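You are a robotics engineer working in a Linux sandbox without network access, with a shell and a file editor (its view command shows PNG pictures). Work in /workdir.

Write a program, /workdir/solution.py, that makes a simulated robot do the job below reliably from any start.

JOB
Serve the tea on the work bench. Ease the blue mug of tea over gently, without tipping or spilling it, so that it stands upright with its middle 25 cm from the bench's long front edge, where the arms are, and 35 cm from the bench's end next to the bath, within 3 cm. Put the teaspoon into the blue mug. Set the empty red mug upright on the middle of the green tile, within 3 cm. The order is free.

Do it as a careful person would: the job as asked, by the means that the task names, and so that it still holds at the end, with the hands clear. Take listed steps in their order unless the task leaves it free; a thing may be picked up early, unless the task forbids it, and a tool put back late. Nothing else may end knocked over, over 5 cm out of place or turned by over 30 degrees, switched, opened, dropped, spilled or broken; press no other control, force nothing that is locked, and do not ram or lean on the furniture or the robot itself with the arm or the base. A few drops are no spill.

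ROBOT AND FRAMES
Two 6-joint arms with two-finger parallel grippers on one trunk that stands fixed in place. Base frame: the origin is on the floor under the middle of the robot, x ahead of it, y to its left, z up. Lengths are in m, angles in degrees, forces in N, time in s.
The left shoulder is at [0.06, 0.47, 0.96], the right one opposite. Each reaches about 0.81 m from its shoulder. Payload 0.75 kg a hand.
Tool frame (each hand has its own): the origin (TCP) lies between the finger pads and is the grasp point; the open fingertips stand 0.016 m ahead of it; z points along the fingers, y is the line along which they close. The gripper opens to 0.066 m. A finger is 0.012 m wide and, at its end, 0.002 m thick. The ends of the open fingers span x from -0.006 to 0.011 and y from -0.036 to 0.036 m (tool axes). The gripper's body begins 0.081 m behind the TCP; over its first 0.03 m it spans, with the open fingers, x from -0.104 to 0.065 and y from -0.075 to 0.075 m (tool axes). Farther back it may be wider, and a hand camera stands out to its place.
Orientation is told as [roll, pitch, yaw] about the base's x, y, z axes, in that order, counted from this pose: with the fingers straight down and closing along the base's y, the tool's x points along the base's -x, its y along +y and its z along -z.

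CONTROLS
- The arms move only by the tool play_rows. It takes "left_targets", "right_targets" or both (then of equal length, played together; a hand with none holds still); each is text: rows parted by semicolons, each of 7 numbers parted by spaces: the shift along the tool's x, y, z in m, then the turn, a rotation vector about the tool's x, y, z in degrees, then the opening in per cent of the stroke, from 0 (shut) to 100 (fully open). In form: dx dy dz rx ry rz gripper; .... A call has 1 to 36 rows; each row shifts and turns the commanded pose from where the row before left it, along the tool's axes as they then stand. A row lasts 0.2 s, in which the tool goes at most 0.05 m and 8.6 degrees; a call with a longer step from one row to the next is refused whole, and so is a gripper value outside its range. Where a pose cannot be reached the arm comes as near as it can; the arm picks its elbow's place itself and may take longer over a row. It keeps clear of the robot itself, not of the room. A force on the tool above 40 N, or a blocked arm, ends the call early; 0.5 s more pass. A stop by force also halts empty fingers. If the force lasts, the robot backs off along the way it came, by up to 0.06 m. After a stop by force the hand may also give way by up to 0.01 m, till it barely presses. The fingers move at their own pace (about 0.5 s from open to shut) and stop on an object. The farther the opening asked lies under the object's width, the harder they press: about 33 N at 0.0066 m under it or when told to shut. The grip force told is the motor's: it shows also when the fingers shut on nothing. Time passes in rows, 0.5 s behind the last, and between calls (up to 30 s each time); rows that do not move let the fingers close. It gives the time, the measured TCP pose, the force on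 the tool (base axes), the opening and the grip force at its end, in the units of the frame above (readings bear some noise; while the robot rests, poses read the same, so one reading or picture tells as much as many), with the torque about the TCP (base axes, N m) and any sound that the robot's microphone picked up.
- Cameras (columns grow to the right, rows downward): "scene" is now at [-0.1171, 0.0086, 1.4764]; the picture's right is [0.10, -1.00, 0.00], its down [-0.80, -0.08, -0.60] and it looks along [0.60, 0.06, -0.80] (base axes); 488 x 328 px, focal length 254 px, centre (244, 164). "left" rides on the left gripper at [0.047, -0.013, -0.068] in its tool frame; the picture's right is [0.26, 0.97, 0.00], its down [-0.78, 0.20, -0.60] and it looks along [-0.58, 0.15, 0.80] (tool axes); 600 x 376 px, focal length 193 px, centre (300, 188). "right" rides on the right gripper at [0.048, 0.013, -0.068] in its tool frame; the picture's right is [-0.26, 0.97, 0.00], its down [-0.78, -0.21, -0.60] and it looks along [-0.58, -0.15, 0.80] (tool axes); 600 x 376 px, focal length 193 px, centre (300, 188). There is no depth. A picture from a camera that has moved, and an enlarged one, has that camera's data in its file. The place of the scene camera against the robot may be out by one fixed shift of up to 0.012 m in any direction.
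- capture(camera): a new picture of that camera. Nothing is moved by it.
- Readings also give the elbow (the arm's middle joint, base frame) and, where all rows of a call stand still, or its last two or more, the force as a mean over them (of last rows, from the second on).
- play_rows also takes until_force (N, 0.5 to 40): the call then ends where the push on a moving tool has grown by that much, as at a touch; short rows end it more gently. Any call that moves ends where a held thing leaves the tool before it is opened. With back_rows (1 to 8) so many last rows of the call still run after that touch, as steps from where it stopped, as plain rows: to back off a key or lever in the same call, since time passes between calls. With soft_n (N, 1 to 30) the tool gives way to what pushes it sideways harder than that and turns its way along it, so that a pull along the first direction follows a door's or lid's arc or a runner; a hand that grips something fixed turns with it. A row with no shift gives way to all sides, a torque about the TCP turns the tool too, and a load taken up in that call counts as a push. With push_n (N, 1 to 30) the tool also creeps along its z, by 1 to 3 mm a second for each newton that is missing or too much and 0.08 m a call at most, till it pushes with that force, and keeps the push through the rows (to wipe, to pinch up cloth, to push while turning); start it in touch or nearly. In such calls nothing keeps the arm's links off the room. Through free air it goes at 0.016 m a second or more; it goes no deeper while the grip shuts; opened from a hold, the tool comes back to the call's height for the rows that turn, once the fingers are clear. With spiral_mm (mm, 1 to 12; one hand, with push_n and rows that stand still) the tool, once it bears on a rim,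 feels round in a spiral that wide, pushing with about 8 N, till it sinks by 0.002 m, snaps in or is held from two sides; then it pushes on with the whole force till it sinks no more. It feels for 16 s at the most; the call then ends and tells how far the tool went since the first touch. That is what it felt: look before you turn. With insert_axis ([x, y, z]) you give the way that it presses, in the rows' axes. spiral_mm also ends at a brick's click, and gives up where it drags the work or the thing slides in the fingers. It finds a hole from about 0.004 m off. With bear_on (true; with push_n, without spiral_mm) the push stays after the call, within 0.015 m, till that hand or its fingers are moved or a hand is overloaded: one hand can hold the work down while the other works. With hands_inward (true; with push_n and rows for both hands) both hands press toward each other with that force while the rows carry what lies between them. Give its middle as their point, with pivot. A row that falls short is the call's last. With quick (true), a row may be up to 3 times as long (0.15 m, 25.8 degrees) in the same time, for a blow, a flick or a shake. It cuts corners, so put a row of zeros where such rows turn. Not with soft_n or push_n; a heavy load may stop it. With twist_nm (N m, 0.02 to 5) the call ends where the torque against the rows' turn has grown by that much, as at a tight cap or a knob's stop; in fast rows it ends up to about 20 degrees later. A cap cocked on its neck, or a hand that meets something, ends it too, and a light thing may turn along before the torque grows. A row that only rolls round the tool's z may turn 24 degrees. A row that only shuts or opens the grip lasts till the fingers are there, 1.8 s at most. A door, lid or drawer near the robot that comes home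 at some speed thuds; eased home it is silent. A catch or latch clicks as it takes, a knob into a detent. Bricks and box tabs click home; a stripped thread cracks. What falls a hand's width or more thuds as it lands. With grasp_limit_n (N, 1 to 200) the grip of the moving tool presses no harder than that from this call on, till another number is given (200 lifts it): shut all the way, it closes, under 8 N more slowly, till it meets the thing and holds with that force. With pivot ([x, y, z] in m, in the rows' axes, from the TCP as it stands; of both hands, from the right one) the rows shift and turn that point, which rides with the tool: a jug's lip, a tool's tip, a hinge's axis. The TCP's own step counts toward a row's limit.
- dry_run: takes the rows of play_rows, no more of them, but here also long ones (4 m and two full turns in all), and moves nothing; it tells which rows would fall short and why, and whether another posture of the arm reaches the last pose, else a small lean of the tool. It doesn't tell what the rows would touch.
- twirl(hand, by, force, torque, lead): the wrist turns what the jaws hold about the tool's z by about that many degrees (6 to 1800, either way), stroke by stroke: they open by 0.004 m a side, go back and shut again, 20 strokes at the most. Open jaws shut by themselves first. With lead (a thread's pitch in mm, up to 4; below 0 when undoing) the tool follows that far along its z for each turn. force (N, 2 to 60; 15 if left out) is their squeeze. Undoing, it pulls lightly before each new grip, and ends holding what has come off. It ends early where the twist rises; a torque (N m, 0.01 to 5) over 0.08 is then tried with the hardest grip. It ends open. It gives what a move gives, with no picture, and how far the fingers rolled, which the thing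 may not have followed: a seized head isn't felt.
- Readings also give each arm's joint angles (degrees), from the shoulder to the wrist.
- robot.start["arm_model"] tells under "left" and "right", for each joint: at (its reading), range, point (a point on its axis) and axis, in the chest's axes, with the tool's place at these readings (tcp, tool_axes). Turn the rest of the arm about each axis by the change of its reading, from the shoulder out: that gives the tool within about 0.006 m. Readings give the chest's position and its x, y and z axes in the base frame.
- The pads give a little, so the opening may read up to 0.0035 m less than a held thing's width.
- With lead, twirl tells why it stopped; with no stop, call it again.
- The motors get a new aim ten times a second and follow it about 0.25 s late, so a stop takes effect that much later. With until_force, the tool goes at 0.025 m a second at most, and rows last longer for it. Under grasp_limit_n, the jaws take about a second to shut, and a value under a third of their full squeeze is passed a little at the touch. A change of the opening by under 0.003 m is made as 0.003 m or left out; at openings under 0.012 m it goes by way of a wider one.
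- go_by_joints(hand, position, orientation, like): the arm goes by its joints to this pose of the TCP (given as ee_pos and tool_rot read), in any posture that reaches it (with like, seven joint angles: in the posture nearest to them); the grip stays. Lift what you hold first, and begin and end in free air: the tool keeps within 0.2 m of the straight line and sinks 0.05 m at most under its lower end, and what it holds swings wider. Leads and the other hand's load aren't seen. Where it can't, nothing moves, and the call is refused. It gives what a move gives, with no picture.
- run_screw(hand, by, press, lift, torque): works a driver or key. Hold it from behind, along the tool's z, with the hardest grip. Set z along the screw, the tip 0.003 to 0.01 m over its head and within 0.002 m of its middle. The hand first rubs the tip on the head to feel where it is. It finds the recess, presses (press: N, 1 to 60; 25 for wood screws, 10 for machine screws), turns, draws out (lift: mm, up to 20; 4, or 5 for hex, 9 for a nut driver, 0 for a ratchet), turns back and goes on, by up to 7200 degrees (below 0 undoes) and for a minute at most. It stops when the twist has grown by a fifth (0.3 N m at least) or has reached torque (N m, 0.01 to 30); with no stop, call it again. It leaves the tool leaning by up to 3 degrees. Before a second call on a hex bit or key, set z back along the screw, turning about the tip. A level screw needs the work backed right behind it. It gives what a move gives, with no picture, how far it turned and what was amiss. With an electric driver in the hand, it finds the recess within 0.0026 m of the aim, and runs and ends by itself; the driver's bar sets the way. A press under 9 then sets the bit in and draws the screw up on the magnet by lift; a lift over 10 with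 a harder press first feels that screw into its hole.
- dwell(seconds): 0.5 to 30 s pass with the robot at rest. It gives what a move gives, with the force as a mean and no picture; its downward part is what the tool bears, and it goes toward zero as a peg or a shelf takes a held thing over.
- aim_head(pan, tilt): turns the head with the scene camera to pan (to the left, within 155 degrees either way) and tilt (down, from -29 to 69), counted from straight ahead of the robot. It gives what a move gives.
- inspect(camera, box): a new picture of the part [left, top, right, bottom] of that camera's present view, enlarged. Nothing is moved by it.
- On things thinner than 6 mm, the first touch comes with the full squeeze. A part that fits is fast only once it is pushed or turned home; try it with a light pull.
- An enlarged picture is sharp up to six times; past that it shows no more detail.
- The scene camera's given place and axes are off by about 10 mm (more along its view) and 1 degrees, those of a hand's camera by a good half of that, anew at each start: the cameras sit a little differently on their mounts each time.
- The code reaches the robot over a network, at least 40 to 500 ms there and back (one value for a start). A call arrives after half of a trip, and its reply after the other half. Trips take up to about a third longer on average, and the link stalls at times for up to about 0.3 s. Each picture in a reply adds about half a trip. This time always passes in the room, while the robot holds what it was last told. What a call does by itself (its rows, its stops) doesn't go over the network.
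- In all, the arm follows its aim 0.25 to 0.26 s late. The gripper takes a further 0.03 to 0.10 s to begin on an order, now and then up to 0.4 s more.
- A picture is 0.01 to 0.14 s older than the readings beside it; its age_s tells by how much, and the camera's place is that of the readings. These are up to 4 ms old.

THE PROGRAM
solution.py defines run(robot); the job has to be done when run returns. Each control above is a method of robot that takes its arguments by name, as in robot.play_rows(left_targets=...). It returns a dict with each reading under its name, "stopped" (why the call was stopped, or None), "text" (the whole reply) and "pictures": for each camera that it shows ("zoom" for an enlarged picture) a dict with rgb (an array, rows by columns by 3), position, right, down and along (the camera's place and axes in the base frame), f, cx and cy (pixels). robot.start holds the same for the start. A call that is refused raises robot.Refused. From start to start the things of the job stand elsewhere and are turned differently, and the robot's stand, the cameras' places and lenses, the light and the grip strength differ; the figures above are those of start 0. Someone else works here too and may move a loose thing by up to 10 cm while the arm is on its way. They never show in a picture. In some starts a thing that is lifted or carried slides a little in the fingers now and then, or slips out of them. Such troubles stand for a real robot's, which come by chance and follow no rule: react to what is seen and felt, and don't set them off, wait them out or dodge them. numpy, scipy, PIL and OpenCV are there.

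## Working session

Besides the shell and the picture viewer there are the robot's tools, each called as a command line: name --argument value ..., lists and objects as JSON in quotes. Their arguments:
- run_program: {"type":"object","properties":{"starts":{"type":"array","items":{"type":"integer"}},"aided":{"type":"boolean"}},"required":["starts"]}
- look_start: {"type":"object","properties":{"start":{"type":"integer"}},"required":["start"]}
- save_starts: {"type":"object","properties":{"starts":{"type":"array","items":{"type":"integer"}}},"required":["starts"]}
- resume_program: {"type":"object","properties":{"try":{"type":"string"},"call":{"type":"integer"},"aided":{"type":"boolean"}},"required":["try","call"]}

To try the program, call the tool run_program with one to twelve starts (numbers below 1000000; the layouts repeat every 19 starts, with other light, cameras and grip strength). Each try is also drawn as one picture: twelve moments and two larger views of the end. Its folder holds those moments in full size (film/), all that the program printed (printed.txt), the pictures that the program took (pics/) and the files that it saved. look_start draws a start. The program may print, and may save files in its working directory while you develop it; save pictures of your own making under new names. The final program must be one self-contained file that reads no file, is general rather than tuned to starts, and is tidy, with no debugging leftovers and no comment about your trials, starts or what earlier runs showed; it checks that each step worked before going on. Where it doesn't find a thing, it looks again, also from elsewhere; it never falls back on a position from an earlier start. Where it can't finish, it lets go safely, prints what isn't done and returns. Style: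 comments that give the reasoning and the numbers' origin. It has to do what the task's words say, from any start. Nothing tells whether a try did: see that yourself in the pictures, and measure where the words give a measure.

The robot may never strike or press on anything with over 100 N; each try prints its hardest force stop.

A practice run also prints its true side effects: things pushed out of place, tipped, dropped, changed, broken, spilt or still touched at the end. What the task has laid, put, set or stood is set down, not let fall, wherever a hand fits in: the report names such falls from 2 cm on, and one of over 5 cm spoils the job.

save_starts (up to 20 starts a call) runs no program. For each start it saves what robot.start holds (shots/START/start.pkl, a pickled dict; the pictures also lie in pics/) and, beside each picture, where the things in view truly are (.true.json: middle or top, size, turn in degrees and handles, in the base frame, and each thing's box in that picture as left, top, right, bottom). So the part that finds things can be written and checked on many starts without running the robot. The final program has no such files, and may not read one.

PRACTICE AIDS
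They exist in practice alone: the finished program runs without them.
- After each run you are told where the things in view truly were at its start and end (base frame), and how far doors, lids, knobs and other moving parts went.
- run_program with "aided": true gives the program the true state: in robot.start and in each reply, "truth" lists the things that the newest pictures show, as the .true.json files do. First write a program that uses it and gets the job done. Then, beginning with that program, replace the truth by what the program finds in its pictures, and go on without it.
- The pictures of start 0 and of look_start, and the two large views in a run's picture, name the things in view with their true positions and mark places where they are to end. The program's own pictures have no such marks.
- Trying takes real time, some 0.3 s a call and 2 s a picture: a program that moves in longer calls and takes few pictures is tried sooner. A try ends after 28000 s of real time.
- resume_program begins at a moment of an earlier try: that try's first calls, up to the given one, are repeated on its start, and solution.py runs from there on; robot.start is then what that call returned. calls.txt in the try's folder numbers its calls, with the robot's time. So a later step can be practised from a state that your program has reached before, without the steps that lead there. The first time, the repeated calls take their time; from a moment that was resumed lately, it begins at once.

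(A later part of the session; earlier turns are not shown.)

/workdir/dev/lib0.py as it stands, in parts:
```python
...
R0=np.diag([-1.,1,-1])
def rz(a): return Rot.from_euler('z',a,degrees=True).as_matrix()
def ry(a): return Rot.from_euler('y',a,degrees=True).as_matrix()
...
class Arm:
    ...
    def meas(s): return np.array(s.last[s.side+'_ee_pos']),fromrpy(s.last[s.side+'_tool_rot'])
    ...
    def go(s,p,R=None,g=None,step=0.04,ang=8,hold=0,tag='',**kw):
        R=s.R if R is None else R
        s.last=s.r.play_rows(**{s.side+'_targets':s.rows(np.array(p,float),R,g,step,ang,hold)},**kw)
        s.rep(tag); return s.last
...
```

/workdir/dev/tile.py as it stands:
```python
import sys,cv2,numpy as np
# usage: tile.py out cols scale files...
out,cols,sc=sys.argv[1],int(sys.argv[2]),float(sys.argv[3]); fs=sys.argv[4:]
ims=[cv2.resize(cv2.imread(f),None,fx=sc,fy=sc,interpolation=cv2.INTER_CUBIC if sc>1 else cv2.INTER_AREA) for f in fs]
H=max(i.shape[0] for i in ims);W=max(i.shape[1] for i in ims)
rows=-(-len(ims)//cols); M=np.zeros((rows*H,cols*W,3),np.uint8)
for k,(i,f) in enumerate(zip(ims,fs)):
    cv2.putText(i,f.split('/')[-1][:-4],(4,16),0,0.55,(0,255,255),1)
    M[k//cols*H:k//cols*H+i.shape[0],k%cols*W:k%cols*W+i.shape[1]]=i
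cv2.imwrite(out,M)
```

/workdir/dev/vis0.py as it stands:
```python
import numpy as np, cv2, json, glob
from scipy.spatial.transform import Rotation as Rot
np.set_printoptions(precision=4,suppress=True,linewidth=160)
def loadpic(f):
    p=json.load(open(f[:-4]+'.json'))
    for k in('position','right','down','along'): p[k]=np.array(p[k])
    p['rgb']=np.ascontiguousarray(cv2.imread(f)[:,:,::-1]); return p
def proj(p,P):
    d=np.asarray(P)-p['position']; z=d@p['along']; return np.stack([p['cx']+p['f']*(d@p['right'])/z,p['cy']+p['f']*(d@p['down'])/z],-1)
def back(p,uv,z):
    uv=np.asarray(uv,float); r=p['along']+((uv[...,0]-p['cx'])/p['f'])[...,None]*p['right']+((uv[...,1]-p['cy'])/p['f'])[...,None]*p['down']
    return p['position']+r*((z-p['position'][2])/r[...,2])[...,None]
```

View /workdir/dev/o.png

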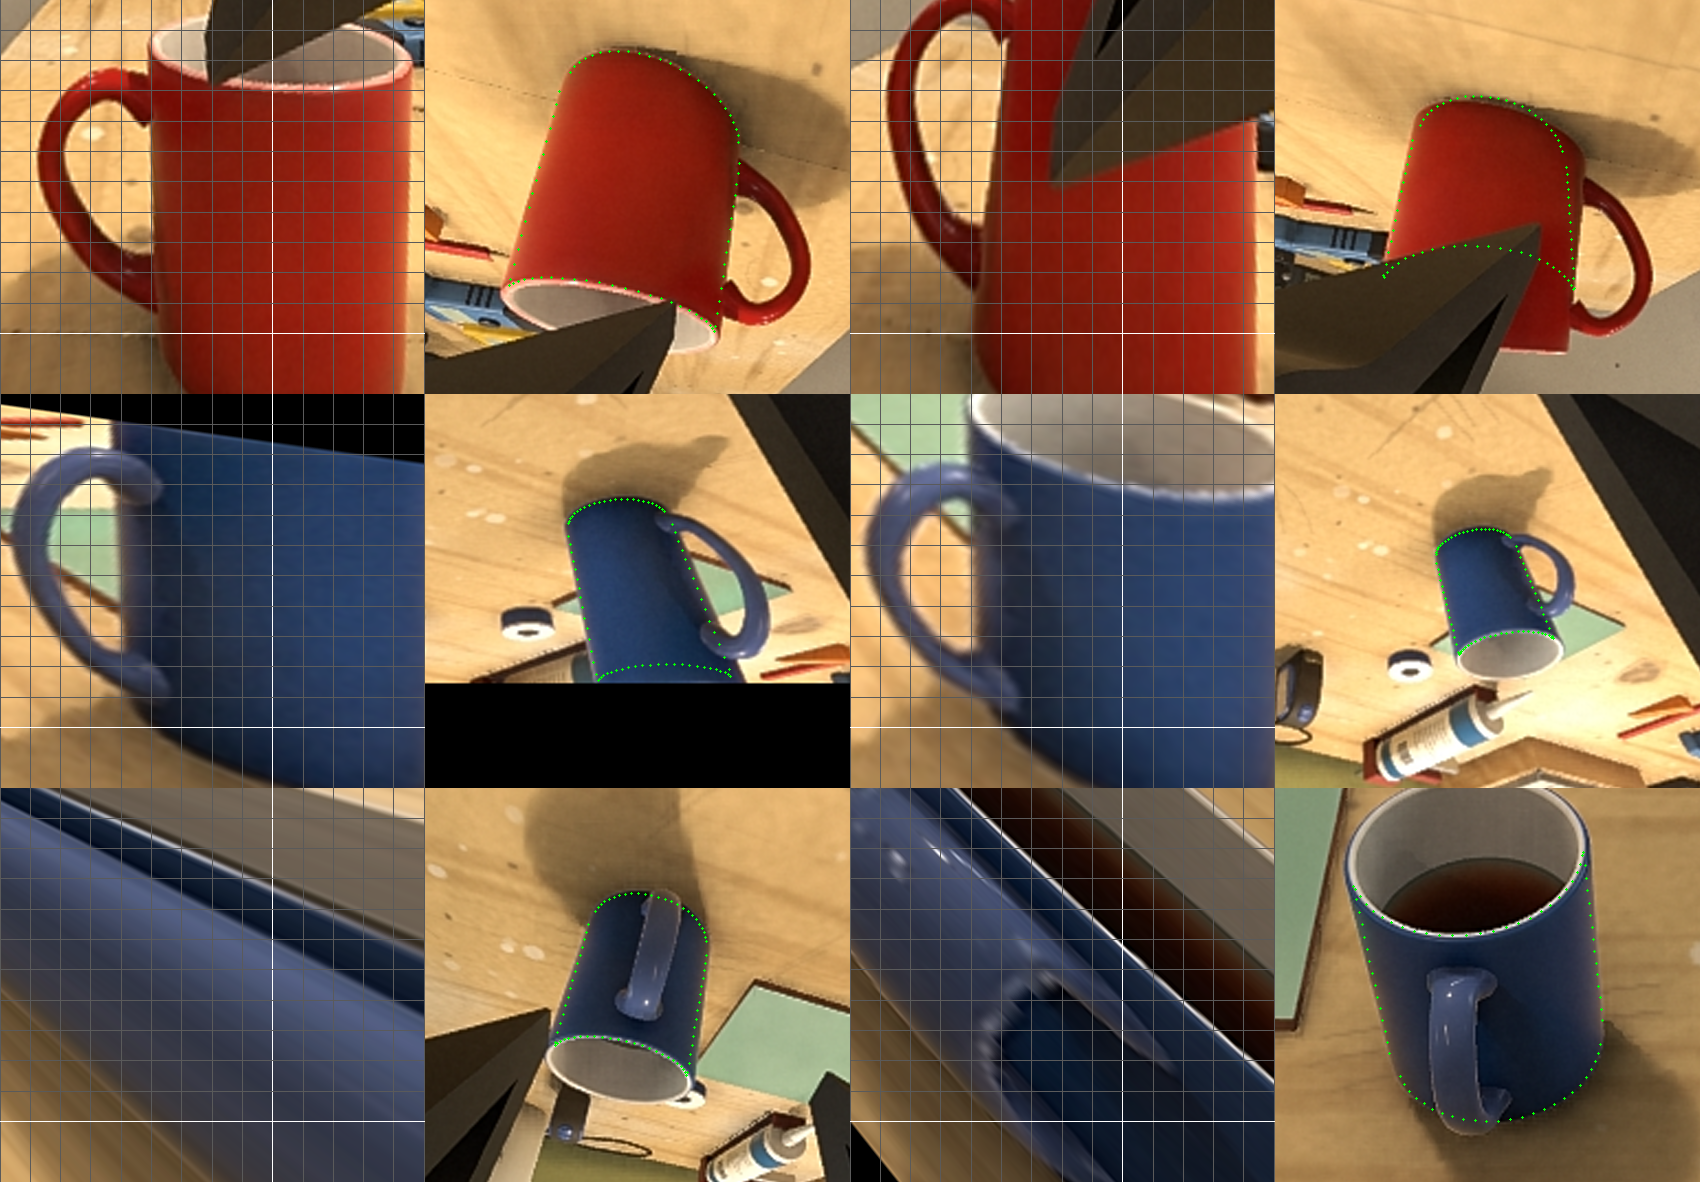

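```bash
cd /workdir/dev; cat > e5.py <<'E'
from vis0 import *
from scipy.optimize import least_squares
D='../runs/002_start0/pics/'
def moved(p,x,about=None):
    R=Rot.from_rotvec(x[3:6]).as_matrix(); q=dict(p); a=p['position'] if about is None else about
    q['position']=a+R@(p['position']-a)+x[:3]
    for k in('right','down','along'): q[k]=R@p[k]
    return q
k=1/1.5
p16,p18,p17,p15=[loadpic(D+n) for n in('016_zoom.png','018_zoom.png','017_zoom.png','015_scene.png')]
def res(x):
    c=np.array([[1057-732,245],[1245-732,246],[1218-732,383],[1011-732,382]])*k
    r=[(back(moved(p16,x),c,.867)[:,:2]-[[.595,.325],[.595,.175],[.445,.175],[.445,.325]]).ravel()]
    c=np.array([[1256-732,808-492],[735-732,803-492],[1125-732,495-492],[944-732,716-492],[1041-732,796-492]])*k
    P=back(moved(p18,x),c,.86); r.append([P[0,0]-.2,P[0,1]+.43,P[1,0]-.2,P[2,1]+.43])
    return np.concatenate(r)
s=least_squares(res,np.zeros(6)); xs=s.x; print('scene',xs[:3]*1000,np.degrees(xs[3:]),(s.fun*1000).round(1))
st=.001; gx,gy=np.meshgrid(np.arange(.2,.8,st),np.arange(-.43,.6,st),indexing='ij'); G=np.stack([gx,gy,gx*0+.86],-1)
def ortho(p):
    uv=proj(p,G).astype(np.float32)-.5; ok=((G-p['position'])@p['along']>.02)&(uv[...,0]>0)&(uv[...,1]>0)&(uv[...,0]<p['rgb'].shape[1]-1)&(uv[...,1]<p['rgb'].shape[0]-1)
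    return cv2.remap(p['rgb'],uv[...,0],uv[...,1],cv2.INTER_CUBIC)*ok[...,None].astype(np.uint8),ok
M=ortho(moved(p15,xs))[0]
for p in(p18,p16,p17):
    o,ok=ortho(moved(p,xs)); M[ok]=o[ok]
def feat(o):
    r,g,b=[o[...,i].astype(np.float32) for i in range(3)]
    wood=cv2.erode(((r>b+20)&(g>.62*r)&(g<r)&(r>90)).astype(np.uint8),np.ones((7,7)))
    l=np.log(b+10); f=cv2.GaussianBlur(l,(0,0),1.3)-cv2.GaussianBlur(l,(0,0),5); return np.clip(f,-.15,.15)*wood,wood
FM,WM=feat(M)
for n,tcp in [('021_right',(.258,-.154,1.05)),('024_right',(.258,-.154,.94)),('034_left',(.351,.42,1.08)),('037_left',(.351,.42,1.0)),('045_left',(.32,.102,1.02)),('039_left',(.32,.33,1.0))]:
    p=loadpic(D+n+'.png'); x=np.zeros(6); tcp=np.array(tcp)
    for rng,h in((45,30),(20,24),(8,20),(5,20)):
        q=moved(p,x,tcp); o,ok=ortho(q); F,Wd=feat(o); A=[];B=[]
        for i in range(h,F.shape[0]-h,20):
          for j in range(h,F.shape[1]-h,20):
            if Wd[i-h:i+h,j-h:j+h].mean()<.85 or np.linalg.norm(G[i,j]-q['position'])>.42: continue
            big=cv2.copyMakeBorder(FM,rng,rng,rng,rng,0)[i-h:i+h+2*rng,j-h:j+h+2*rng]
            c=cv2.matchTemplate(big,F[i-h:i+h,j-h:j+h],cv2.TM_CCOEFF_NORMED); _,mx,_,(v,u)=cv2.minMaxLoc(c)
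            if mx>.45: A.append(proj(q,G[i,j])); B.append(G[i,j]+[(u-rng)*st,(v-rng)*st,0])
        A,B=np.array(A),np.array(B)
        for fs in(20,6,2): 
            s=least_squares(lambda x:(proj(moved(p,x,tcp),B)-A).ravel(),x,loss='cauchy',f_scale=fs,x_scale=[.01]*3+[.1]*3); x=s.x
    print(n,len(A),'tcp err mm',(x[:3]*1000).round(1),'rot',np.degrees(x[3:]).round(1),'res px',np.median(abs(s.fun)).round(2))
cv2.imwrite('o.png',M[::-1,::-1,::-1])
E
python3 e5.py
```

```text
scene [ 10.0865 -23.4228  -6.7779] [0.4786 1.9646 0.5691] [-0.5  2.8 -1.4 -0.1  0.2 -1.5  0.6 -0.7 -0.2  0.4  1.4 -0.9]
021_right 238 tcp err mm [  4.8 -10.2  -3.9] rot [-0.7  1.2  1.5] res px 0.04
024_right 186 tcp err mm [ 5.  -9.7 -3.6] rot [-0.8  1.1  1.4] res px 0.06
034_left 166 tcp err mm [-6.4 -9.8  6.1] rot [-5.3  1.5 -0.6] res px 0.05
037_left 106 tcp err mm [  8.2 -14.2   4. ] rot [-5.2  0.9  1. ] res px 0.1
045_left 195 tcp err mm [-10.9  -0.7  -7.5] rot [-1.6  5.5  1.1] res px 0.03
039_left 36 tcp err mm [-5.5 -8.  -8.7] rot [-4.2  3.5  1.3] res px 0.5
```

```bash
cd /workdir; cat dev/lib0.py > solution.py; cat >> solution.py <<'E'
def settle(A,p,R,tag):
    for i in range(2):
        mp,mR=A.meas()
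        if np.linalg.norm(mp-p)<0.0015: break
        A.go(A.p+(p-mp),tag=tag+' settle')
def tr(r,name):
    print('   ',[(t['name'],t['centre'],t.get('yaw'),t.get('tilt'),t.get('foot_top_z')) for t in r['truth'] if t['name'] in name])
def run(robot):
    L,R=Arm(robot,'left'),Arm(robot,'right')
    L.go([0.28,0.5,1.16],R0); R.go([0.28,-0.5,1.16],R0)
    robot.aim_head(pan=0,tilt=48)
    def look(box=(60,60,330,240),name=('mug',),cam=None):
        tr(robot.inspect(camera='scene',box=list(box)),name)
        if cam: robot.capture(camera=cam)
    # blue by the handle
    e=np.array([-.011,-.001,-.0075]); E=Rot.from_rotvec([-1.6,5.5,1.1],degrees=True).as_matrix().T
    def hp(c,yaw,th,r=.068,z=.066): return np.array([c[0],c[1],.86+z])+rz(yaw)@[-r,0,0]-e, E@rz(yaw)@ry(-th)@R0
    p,Q=hp((.439,.102),0,40)
    L.go(p-0.05*Q[:,2]+[0,0,.12],Q); L.go(p-0.05*Q[:,2],Q); robot.capture(camera='left')
    L.go(p,step=.015,tag='at'); settle(L,p,Q,'at'); robot.capture(camera='left')
    L.go(L.p,g=0,hold=4,tag='shut'); look(cam='left')
    for k in (1,2,3):
        c=np.array([.439,.102])+(np.array([.455,-.085])-[.439,.102])*k/3
        p,Q=hp(c,-50*k/3,40); L.go(p+[0,0,.003],Q,step=.008,ang=3,tag='slide'); look(cam='left')
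    L.go(L.p,g=100,hold=3,tag='open'); L.go(L.p-.05*L.R[:,2],step=.02); L.go(L.p+[0,0,.1]); L.go([.28,.42,1.12],R0); look()
    # red by the handle
    e=np.array([-.006,-.010,.004]); E=Rot.from_rotvec([-5.3,1.5,-.6],degrees=True).as_matrix().T
    p,Q=hp((.37,.42),0,10,.066,.052)
    L.go(p-0.08*Q[:,2],Q); L.go(p,step=.015,tag='at'); settle(L,p,Q,'at'); robot.capture(camera='left')
    L.go(L.p,g=0,hold=4,tag='shut'); look(cam='left')
    L.go(L.p+[0,0,.035],step=.01,tag='lift'); look(cam='left'); robot.dwell(seconds=3); look()
    L.go(L.p-[0,0,.035],step=.01,tag='down'); L.go(L.p,g=100,hold=3,tag='open'); L.go(L.p+[0,0,.1]); look()
    # red by the rim
    p=np.array([.37,.42+.037,.86+.082])-e; Q=E@ry(-15)@R0
    L.go(p+[0,0,.08],Q); robot.capture(camera='left'); L.go(p,step=.015,tag='at'); settle(L,p,Q,'at'); robot.capture(camera='left')
    L.go(L.p,g=0,hold=4,tag='shut'); look(cam='left')
    L.go(L.p+[0,0,.03],step=.01,tag='lift'); look(cam='left')
    L.go(L.p+[.16,-.17,0],rz(-25)@L.R,step=.015,tag='carry'); look(cam='left')
    L.go(L.p-[0,0,.025],step=.006,tag='down'); look(); L.go(L.p,g=60,hold=3,tag='open'); L.go(L.p+[0,0,.1],step=.02); L.go([0.28,0.5,1.16],R0); look()
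    # spoon
    e=np.array([.005,-.010,-.004]); E=Rot.from_rotvec([-.8,1.1,1.4],degrees=True).as_matrix().T
    s=rz(45)@[1,0,0]; Q=E@rz(45)@ry(-20)@R0
    p=np.array([.258,-.154,.86])-.04*s-.016*(E.T@Q)[:,2]-e
    box=(250,130,400,250)
    R.go(p+[0,0,.15],Q); robot.capture(camera='right'); R.go(p+[0,0,.03],g=50); robot.capture(camera='right')
    for i in range(12): R.go(R.p-[0,0,.004],tag='down')
    look(box,('teaspoon',),'right')
    R.go(R.p+[0,0,.012],tag='ease')
    R.go(R.p,g=0,hold=4,tag='shut'); look(box,('teaspoon',),'right')
    R.go(R.p+[0,0,.05],step=.01,tag='lift'); look(box,('teaspoon',),'right')
    R.go(R.p+[0,0,.15],step=.02,tag='lift'); look(box,('teaspoon',),'right')
    Q2=rz(0)@ry(-20)@R0
    R.go([.36,-.25,1.08],Q2,step=.02); look((200,40,488,250),('teaspoon',),'right')
E
```

```text
(no output)
```

run_program --starts '[0]' --aided true

```text
start 0: the program ran to its end; ended at 114 s after 93 calls; force stops 1, the hardest at 57 N; side effects: none; picture: runs/003_start0/film.png
truly, at the start (base frame, m): mug middle [0.42, 0.102, 0.907], turned 180.0 degrees; work bench top [0.59, 0.42, 0.86], turned -180.0 degrees; teaspoon middle [0.258, -0.154, 0.867], turned 45.0 degrees; mug middle [0.351, 0.42, 0.907], turned 180.0 degrees; wall tile middle [0.52, 0.25, 0.863], turned -180.0 degrees; roller wheel middle [0.485, -0.28, 0.881], turned to 0.0 degrees (shut 0.0, open 360.0)
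truly, at the end (base frame, m): mug middle [0.449, -0.046, 0.907], turned 131.0 degrees; work bench top [0.59, 0.42, 0.86], turned -180.0 degrees; teaspoon middle [0.249, -0.157, 0.867], turned 43.0 degrees; mug middle [0.507, 0.271, 0.914], turned 170.0 degrees; wall tile middle [0.52, 0.25, 0.863], turned -180.0 degrees; roller wheel middle [0.485, -0.28, 0.881], turned to 0.0 degrees (shut 0.0, open 360.0); seam roller middle [0.571, -0.292, 0.875], turned 180.0 degrees; levelling wedge middle [0.56, 0.545, 0.868], turned -180.0 degrees; carpenter's pencil middle [0.58, 0.59, 0.863], turned -180.0 degrees; stud finder middle [0.55, 0.69, 0.874], turned -90.0 degrees
truly, parts that move: roller wheel turns from 0 (shut) to 360 (open) degrees: 0 at the start, 0 to 0 on the way, 0 at the end; damp meter button slides from 0 (shut) to 3 (open) mm: -0 at the start, -0 to -0 on the way, -0 at the end; stud finder button slides from 0 (shut) to 3 (open) mm: -0 at the start, -0 to -0 on the way, -0 at the end; sealant gun trigger turns from 0 (shut) to 19 (open) degrees: -0 at the start, -0 to -0 on the way, -0 at the end; board screw 4 slides from 0 (shut) to 20 (open) mm: 0 at the start, 0 to 0 on the way, 0 at the end; board screw 3 slides from 0 (shut) to 20 (open) mm: 0 at the start, 0 to 0 on the way, 0 at the end
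.6, 7.4] w 0.0329 0.0 stop None
down right t 89.5 cmd [ 0.2208 -0.1762  0.893 ] err mm [1.3 0.1 2.3] rot [-0.4 -0.4  0.1] F [-0.5, 2.9, 7.6] w 0.0329 0.0 stop None
down right t 90.6 cmd [ 0.2208 -0.1762  0.889 ] err mm [1.8 0.3 2.4] rot [-0.3 -0.5  0.1] F [1.1, 2.3, 6.7] w 0.0329 0.1 stop None
down right t 91.6 cmd [ 0.2208 -0.1762  0.885 ] err mm [ 1.7 -0.   2.4] rot [-0.3 -0.5  0.2] F [-0.5, 2.8, 6.8] w 0.0329 0.0 stop None
down right t 92.9 cmd [ 0.2208 -0.1762  0.881 ] err mm [1.7 0.4 2. ] rot [-0.3 -0.5  0.1] F [0.3, 2.3, 8.2] w 0.0329 0.0 stop None
down right t 93.9 cmd [ 0.2208 -0.1762  0.877 ] err mm [2.2 0.5 3.3] rot [-0.3 -0.5  0.1] F [0.7, 1.4, 10.7] w 0.0329 0.1 stop None
down right t 95.0 cmd [ 0.2208 -0.1762  0.873 ] err mm [2.3 0.6 7.2] rot [-0.  -0.6  0.1] F [-3.6, -3.5, 24.7] w 0.0327 0.0 stop None
down right t 96.0 cmd [ 0.2208 -0.1762  0.869 ] err mm [ 2.3  0.8 11.1] rot [ 0.3 -0.9  0.4] F [-8.8, -9.8, 36.8] w 0.0322 0.1 stop None
down right t 97.2 cmd [ 0.2208 -0.1762  0.865 ] err mm [ 2.   0.5 15.4] rot [ 0.5 -1.   0.5] F [-0.5, -3.7, 3.6] w 0.0327 0.0 stop stopped in row 1 (right hand): the force on the tool passed its limit at 57 N (the readings are from after the stop); the commanded pose is now the measured one
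down right t 98.2 cmd [ 0.2208 -0.1762  0.861 ] err mm [ 2.4  2.9 19.4] rot [ 1.1 -1.2  0.4] F [0.7, 0.8, 6.8] w 0.0329 0.0 stop None
    [('teaspoon', [0.258, -0.154, 0.867], 45.0, 0, [0.86, 0.874])]
ease right t 100.2 cmd [ 0.2208 -0.1762  0.873 ] err mm [ 0.3 -2.7  7.6] rot [-0.8 -0.4  0.2] F [0.3, -1.1, -10.4] w 0.0329 0.1 stop None
shut right t 102.3 cmd [ 0.2208 -0.1762  0.873 ] err mm [ 0.6 -2.3  8.5] rot [-0.7 -0.5  0.2] F [0.6, 0.0, -3.4] w 0.0074 33.4 stop None
    [('teaspoon', [0.258, -0.153, 0.868], 44.0, 6, [0.859, 0.877])]
lift right t 106.0 cmd [ 0.2208 -0.1762  0.923 ] err mm [ 0.4 -1.8  7.1] rot [-0.6 -0.7 -0. ] F [1.7, 3.5, 3.3] w 0.0 25.5 stop stopped in row 6 (right hand): the held thing left the tool; the commanded pose is now the measured one
    [('teaspoon', [0.249, -0.157, 0.867], 43.0, 13, [0.857, 0.878])]
lift right t 109.4 cmd [ 0.2208 -0.1762  1.073 ] err mm [ 0.2 -0.7 -3.2] rot [-1.8 -0.3 -0.2] F [0.1, 0.2, -8.9] w 0.0 25.9 stop None
    [('teaspoon', [0.249, -0.157, 0.867], 43.0, 13, [0.857, 0.878])]
 right t 112.9 cmd [ 0.36 -0.25  1.08] err mm [-5.3  0.2  8.7] rot [-0.3 -0.3  0.8] F [-10.1, -7.8, -9.2] w 0.0 25.8 stop None
    [('teaspoon', [0.249, -0.157, 0.867], 43.0, 13, [0.857, 0.878])]
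```

```bash
cd /workdir; head -c 5200 runs/003_start0/printed.txt | cut -c1-220; P=runs/003_start0/pics; ls $P/*.png | wc -l; python3 dev/tile.py dev/o.png 4 0.8 $(ls $P/*.png | sed -n 4,31p)
```

```text
 left t 2.1 cmd [0.28 0.5  1.16] err mm [ 0.2 -0.2 -2.4] rot [-0.5  0.6 -0.1] F [-4.2, -1.0, -9.3] w 0.066 0.1 stop None
 right t 3.3 cmd [ 0.28 -0.5   1.16] err mm [ 4.   0.2 -1.4] rot [ 0.   0.4 -0.2] F [11.2, -1.4, 9.3] w 0.066 0.1 stop None
 left t 7.7 cmd [0.3463 0.1026 1.0885] err mm [-1.6  5.2 -1.1] rot [0.3 0.6 0. ] F [-5.2, 11.5, -4.4] w 0.066 0.1 stop None
 left t 9.2 cmd [0.3463 0.1026 0.9685] err mm [0.7 1.5 6.4] rot [-0.5 -0.   0.4] F [0.7, -2.1, 5.1] w 0.066 0.0 stop None
at left t 11.3 cmd [0.382  0.103  0.9335] err mm [-2.1  2.7  0.8] rot [0.3 0.2 0. ] F [-6.9, 12.0, 1.5] w 0.066 0.1 stop None
at settle left t 12.3 cmd [0.3841 0.1003 0.9327] err mm [-2.2  2.8  1.3] rot [0.1 0.2 0.2] F [-6.0, 10.9, 0.8] w 0.066 0.0 stop None
shut left t 15.1 cmd [0.3841 0.1003 0.9327] err mm [-1.   1.2  0.5] rot [ 0.4  0.2 -0. ] F [-2.9, 6.9, 0.1] w 0.0094 32.5 stop None
    [('mug', [0.42, 0.113, 0.908], 180.0, 3, [0.858, 0.959]), ('mug', [0.351, 0.42, 0.907], 180.0, 0, [0.86, 0.955])]
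slide left t 18.2 cmd [0.3902 0.0602 0.9365] err mm [-3.2  5.  -5. ] rot [0.8 0.2 0.5] F [-8.4, 12.8, -2.2] w 0.0092 32.6 stop None
    [('mug', [0.425, 0.068, 0.908], 165.0, 0, [0.86, 0.956]), ('mug', [0.351, 0.42, 0.907], 180.0, 0, [0.86, 0.955])]
slide left t 21.3 cmd [0.4039 0.0157 0.9365] err mm [-3.4  4.8 -7.5] rot [1.2 0.3 0.3] F [-9.4, 13.7, -2.1] w 0.0092 33.3 stop None
    [('mug', [0.436, 0.012, 0.908], 148.0, 1, [0.86, 0.956]), ('mug', [0.351, 0.42, 0.907], 180.0, 0, [0.86, 0.955])]
slide left t 24.5 cmd [ 0.4223 -0.0319  0.9365] err mm [-3.7  3.8 -9.1] rot [ 1.3  0.7 -0.2] F [-11.8, 17.8, -5.3] w 0.0092 33.3 stop None
    [('mug', [0.449, -0.047, 0.91], 131.0, 1, [0.862, 0.959]), ('mug', [0.351, 0.42, 0.907], 180.0, 0, [0.86, 0.955])]
open left t 27.5 cmd [ 0.4223 -0.0319  0.9365] err mm [-2.9  2.1 -6.9] rot [ 0.7  0.6 -0. ] F [-5.6, 7.3, -1.0] w 0.066 0.1 stop None
 left t 28.9 cmd [ 0.3985 -0.0079  0.9733] err mm [  1.9  -1.1 -16.1] rot [ 1.2  0.8 -0. ] F [10.4, -14.6, -2.6] w 0.066 0.1 stop None
 left t 30.4 cmd [ 0.3985 -0.0079  1.0733] err mm [  0.5  -0.6 -21.6] rot [ 1.8  1.  -0.1] F [0.1, -1.2, -7.3] w 0.066 0.1 stop None
 left t 33.6 cmd [0.28 0.42 1.12] err mm [ 4.  -0.9 -1.4] rot [-0.5  0.3 -0.4] F [10.1, -3.3, 4.9] w 0.066 0.0 stop None
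    [('mug', [0.449, -0.046, 0.907], 131.0, 0, [0.86, 0.955]), ('mug', [0.351, 0.42, 0.907], 180.0, 0, [0.86, 0.955])]
 left t 35.8 cmd [0.2941 0.4226 0.9861] err mm [0.6 0.  1.8] rot [-0.5  0.6 -0.1] F [8.9, -2.7, 3.5] w 0.066 0.1 stop None
at left t 37.8 cmd [0.31  0.43  0.908] err mm [ 0.6 -1.4  4.1] rot [-0.8 -0.5 -0.4] F [-0.2, -1.6, 6.4] w 0.066 0.1 stop None
at settle left t 38.8 cmd [0.3094 0.4314 0.9039] err mm [ 0.4 -1.   3.8] rot [-0.8 -0.5 -0.2] F [0.1, -1.2, 7.4] w 0.066 0.1 stop None
shut left t 41.6 cmd [0.3094 0.4314 0.9039] err mm [ 0.2 -0.7  3. ] rot [-0.9 -0.4 -0.3] F [-4.5, -0.1, 5.1] w 0.0145 33.6 stop None
    [('mug', [0.449, -0.046, 0.907], 131.0, 0, [0.86, 0.955]), ('mug', [0.35, 0.423, 0.908], 173.0, 1, [0.86, 0.956])]
lift left t 44.2 cmd [0.3094 0.4314 0.9389] err mm [-4.8  0.9 -9.4] rot [-0.2  1.7 -0.1] F [1.7, -0.6, -12.5] w 0.0138 33.4 stop None
    [('mug', [0.449, -0.046, 0.907], 131.0, 0, [0.86, 0.955]), ('mug', [0.347, 0.431, 0.919], -178.0, 16, [0.857, 0.981])]
    [('mug', [0.449, -0.046, 0.907], 131.0, 0, [0.86, 0.955]), ('mug', [0.348, 0.43, 0.92], -177.0, 17, [0.857, 0.982])]
down left t 51.2 cmd [0.3094 0.4314 0.9039] err mm [ 0.7 -0.8  4.2] rot [-0.9 -0.3 -0.2] F [-1.6, 0.2, 7.8] w 0.0138 32.8 stop None
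open left t 53.0 cmd [0.3094 0.4314 0.9039] err mm [ 0.9 -0.6  2.7] rot [-0.9 -0.5 -0.2] F [-2.3, 0.3, 1.1] w 0.0655 0.2 stop None
 left t 54.4 cmd [0.3094 0.4314 1.0039] err mm [-1.9  0.8 -8.2] rot [-0.3  0.9 -0.1] F [2.5, -0.6, -8.4] w 0.0655 0.0 stop None
    [('mug', [0.449, -0.046, 0.907], 131.0, 0, [0.86, 0.955]), ('mug', [0.351, 0.431, 0.907], -177.0, 0, [0.86, 0.955])]
 left t 56.2 cmd [0.376 0.467 1.018] err mm [-5.5  0.  -1.3] rot [-0.4  0.5 -0.1] F [-10.1, 0.5, -2.9] w 0.0655 0.1 stop None
at left t 58.7 cmd [0.376 0.467 0.938] err mm [-0.6 -0.1  3.8] rot [-0.6 -0.2  0.1] F [0.9, 1.3, 6.9] w 0.0655 0.0 stop None
at settle left t 59.7 cmd [0.3766 0.4671 0.9342] err mm [ 0.4 -0.6  3.6] rot [-0.6 -0.3 -0.1] F [0.8, 0.2, 6.8] w 0.0655 0.1 stop None
shut left t 62.5 cmd [0.3766 0.4671 0.9342] err mm [ 0.5 -0.4  2.8] rot [-0.6 -0.3 -0.1] F [4.4, -0.1, 8.2] w 0.0055 32.4 stop None
    [('mug', [0.449, -0.046, 0.907], 131.0, 0, [0.86, 0.955]), ('mug', [0.361, 0.424, 0.909], -163.0, 3, [0.858, 0.959])]
lift left t 65.1 cmd [0.3766 0.4671 0.9642] err mm [ -3.6   0.5 -11.4] rot [-0.3  1.8 -0.3] F [1.6, 0.2, -12.4] w 0.0053 33.1 stop None
    [('mug', [0.449, -0.046, 0.907], 131.0, 0, [0.86, 0.955]), ('mug', [0.355, 0.426, 0.922], -166.0, 2, [0.872, 0.972])]
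carry left t 70.1 cmd [0.5366 0.2971 0.9642] err mm [-2.6  3.5 -3.1] rot [-0.   0.6  0.1] F [-15.8, 6.2, -6.9] w 0.0053 33.6 stop None
    [('mug', [0.449, -0.046, 0.907], 131.0, 0, [0.86, 0.955]), ('mug', [0.501, 0.273, 0.931], 169.0, 4, [0.88, 0.982])]
down left t 72.9 cmd [0.5366 0.2971 0.9392] err mm [0.2 2.6 5.2] rot [-0.3  0.1 -0.1] F [6.3, -1.3, 10.5] w 0.0053 33.0 s
43
```

View /workdir/dev/o.png

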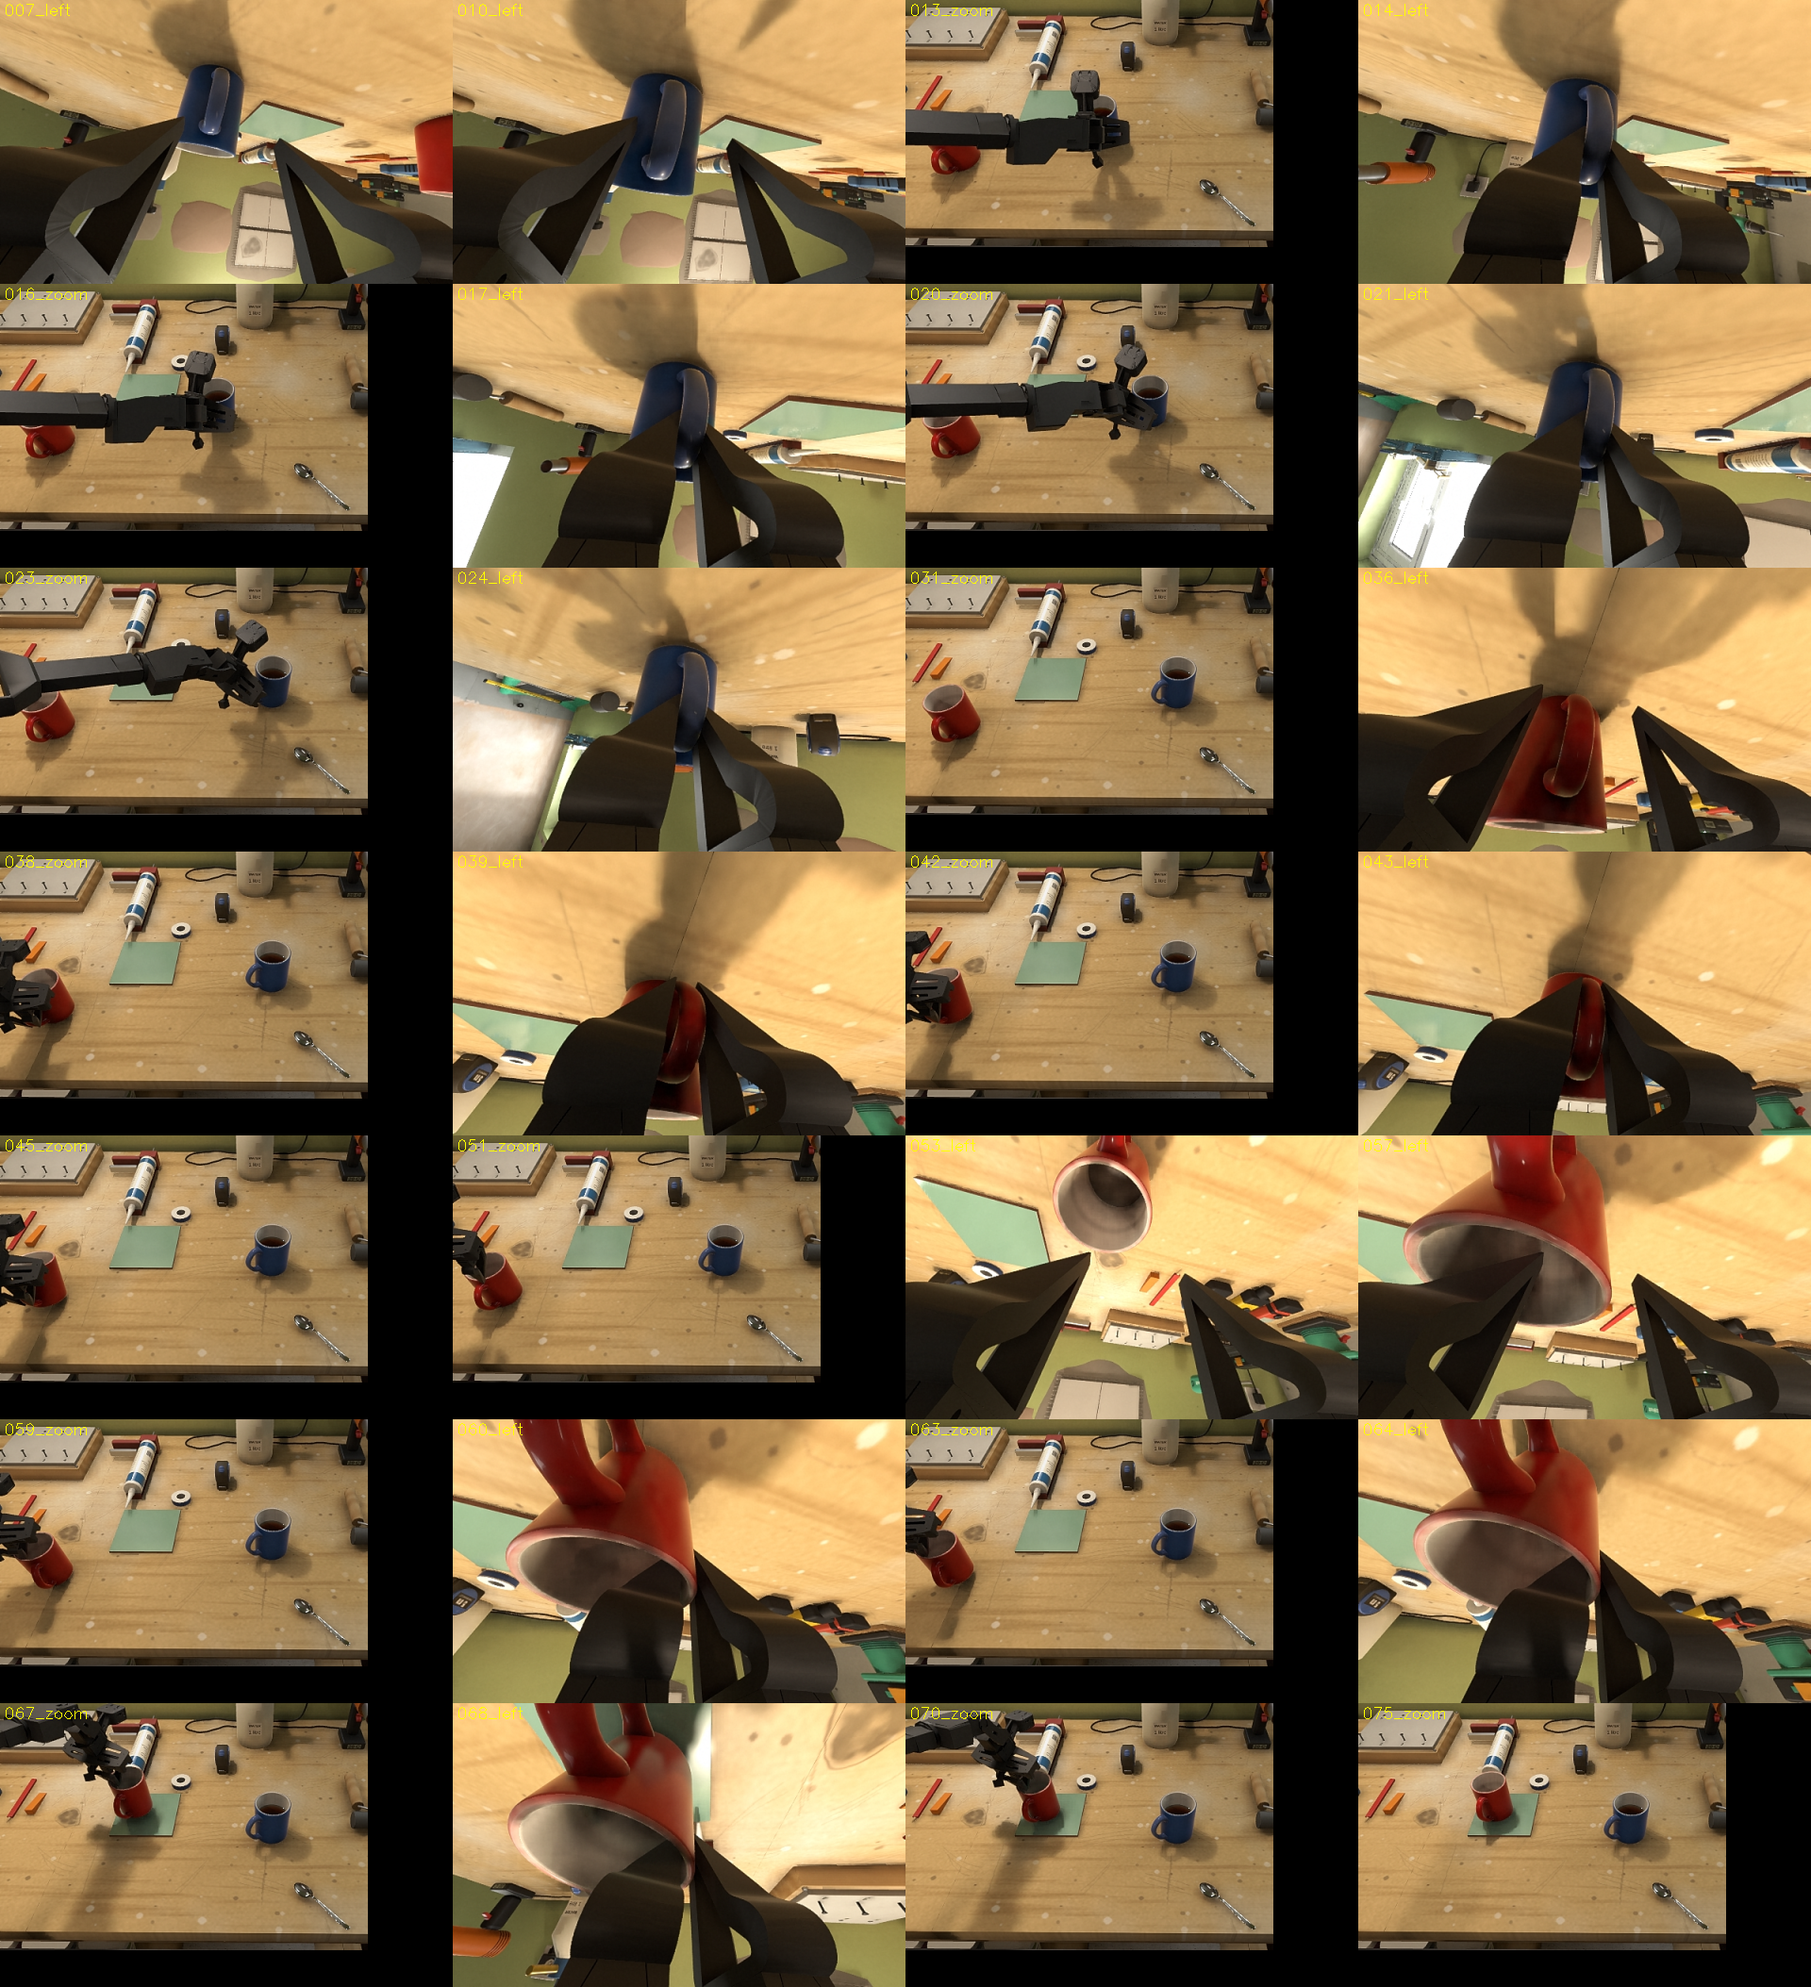

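```bash
cd /workdir; P=runs/003_start0/pics; python3 dev/tile.py dev/o.png 3 1.0 $(ls $P/*.png | sed -n 32,40p)
```

```text
(no output)
```

View /workdir/dev/o.png

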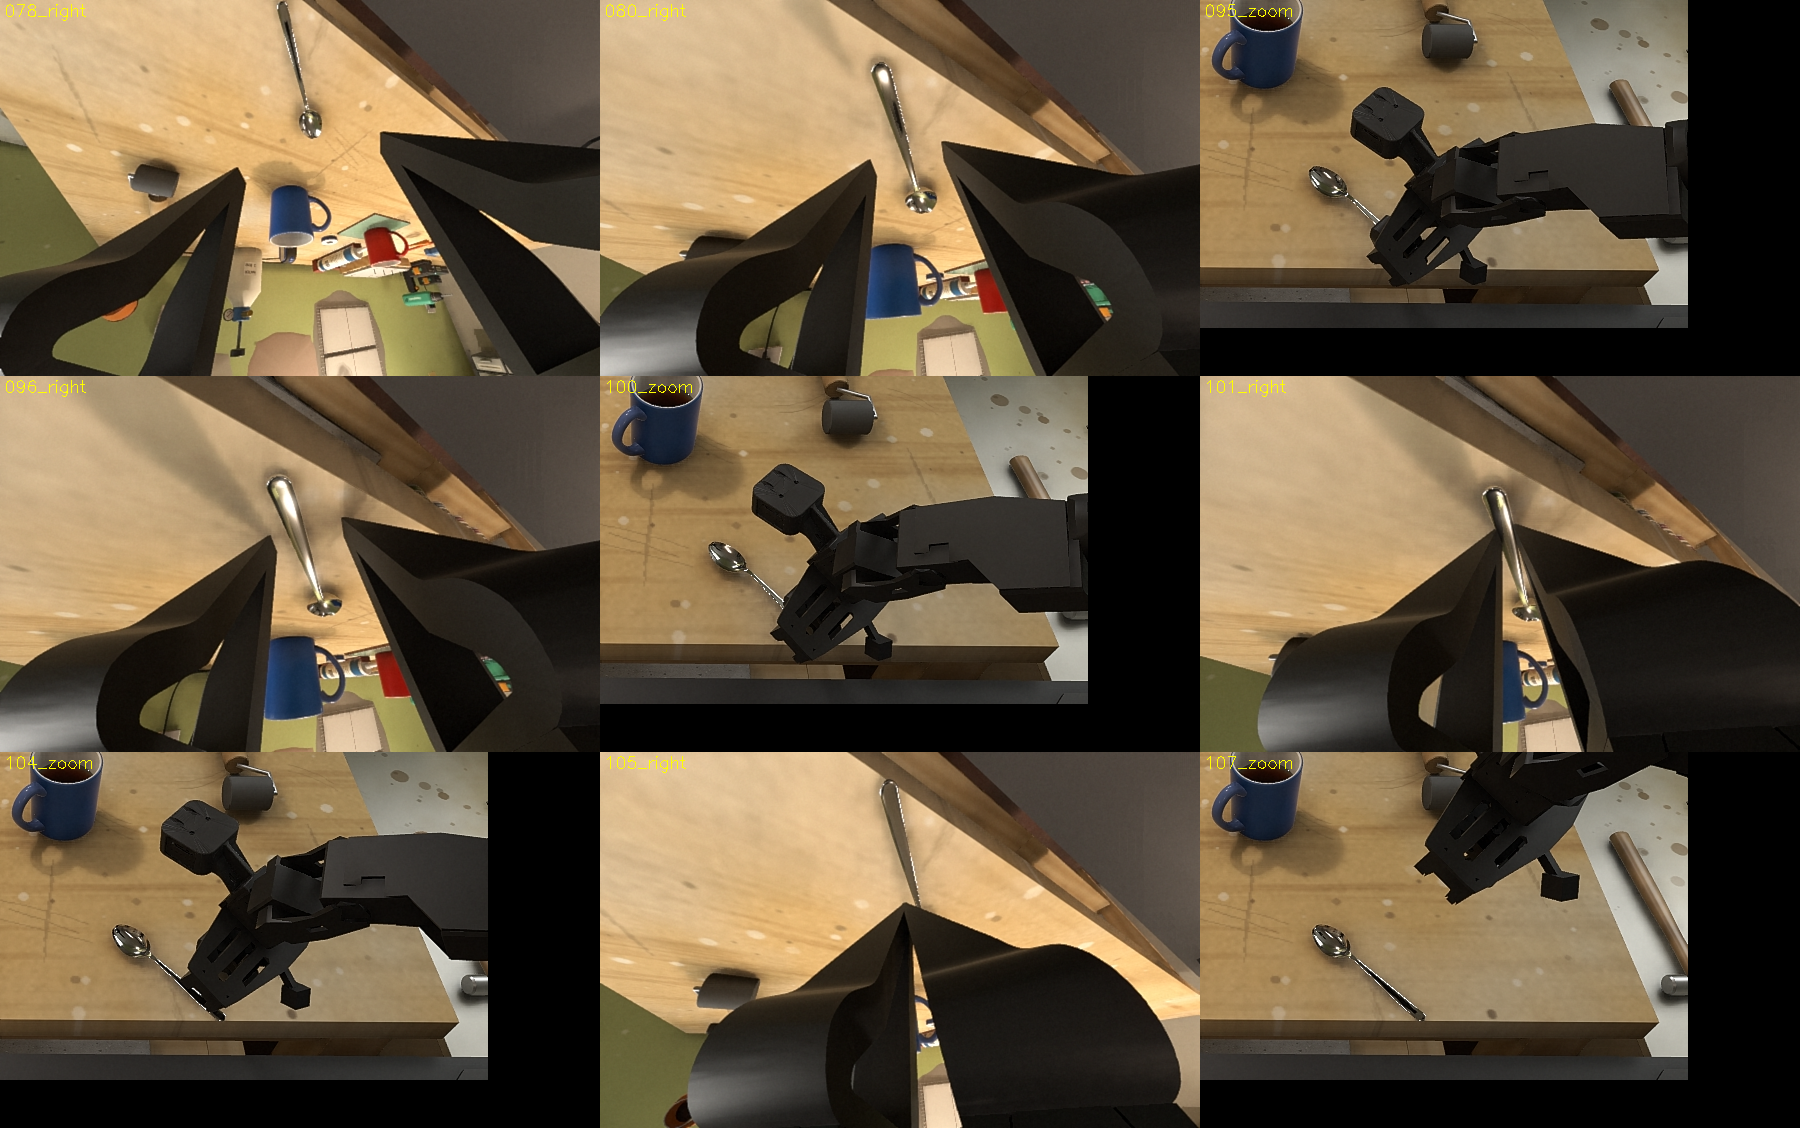

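```bash
cd /workdir; cat dev/lib0.py > solution.py; cat >> solution.py <<'E'
def tr(r,name):
    t=[t for t in r['truth'] if t['name'] in name]
    print('   ',[(t['name'],t['centre'],t.get('yaw'),t.get('tilt'),t.get('foot_top_z')) for t in t]); return t[0] if t else None
def sync(A):
    if A.last['stopped']: A.p,A.R=A.meas()
def run(robot):
    R=Arm(robot,'right')
    R.go([0.28,-0.5,1.16],R0)
    robot.aim_head(pan=0,tilt=48)
    def look(box=(250,130,400,250),cam=None):
        t=tr(robot.inspect(camera='scene',box=list(box)),('teaspoon',))
        if cam: t=tr(robot.capture(camera=cam),('teaspoon',)) or t
        return t
    t=look()
    e=np.array([.005,-.010,-.004]); E=Rot.from_rotvec([-.8,1.1,1.4],degrees=True).as_matrix().T
    for al,d,lim in((0,.04,200),(20,.04,200),(20,.04,12),(20,.025,200),(30,.04,200)):
        print('=====',al,d,lim)
        s=rz(t['yaw'])@[1,0,0]; Q=E@rz(t['yaw'])@ry(-al)@R0
        p=np.array([*t['centre'][:2],.86])-d*s-.016*(E.T@Q)[:,2]-e
        R.go(p+[0,0,.06],Q,g=45); R.go(p+[0,0,.014],step=.02)
        R.go(p-[0,0,.012],step=.001,until_force=7,tag='touch'); sync(R)
        R.go(R.p,g=0,hold=6,tag='shut',grasp_limit_n=lim); look(cam='right'); p0=R.p
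        R.go(R.p+[0,0,.04],step=.005,tag='lift'); sync(R); look(cam='right')
        R.go(R.p+[0,0,.02],step=.005,tag='lift'); sync(R); look(cam='right')
        R.go(p0+[0,0,.006],step=.006,tag='down'); sync(R); R.go(R.p,g=45,hold=3); R.go(R.p+[0,0,.08]); t=look(cam='right')
E
```

```text
(no output)
```

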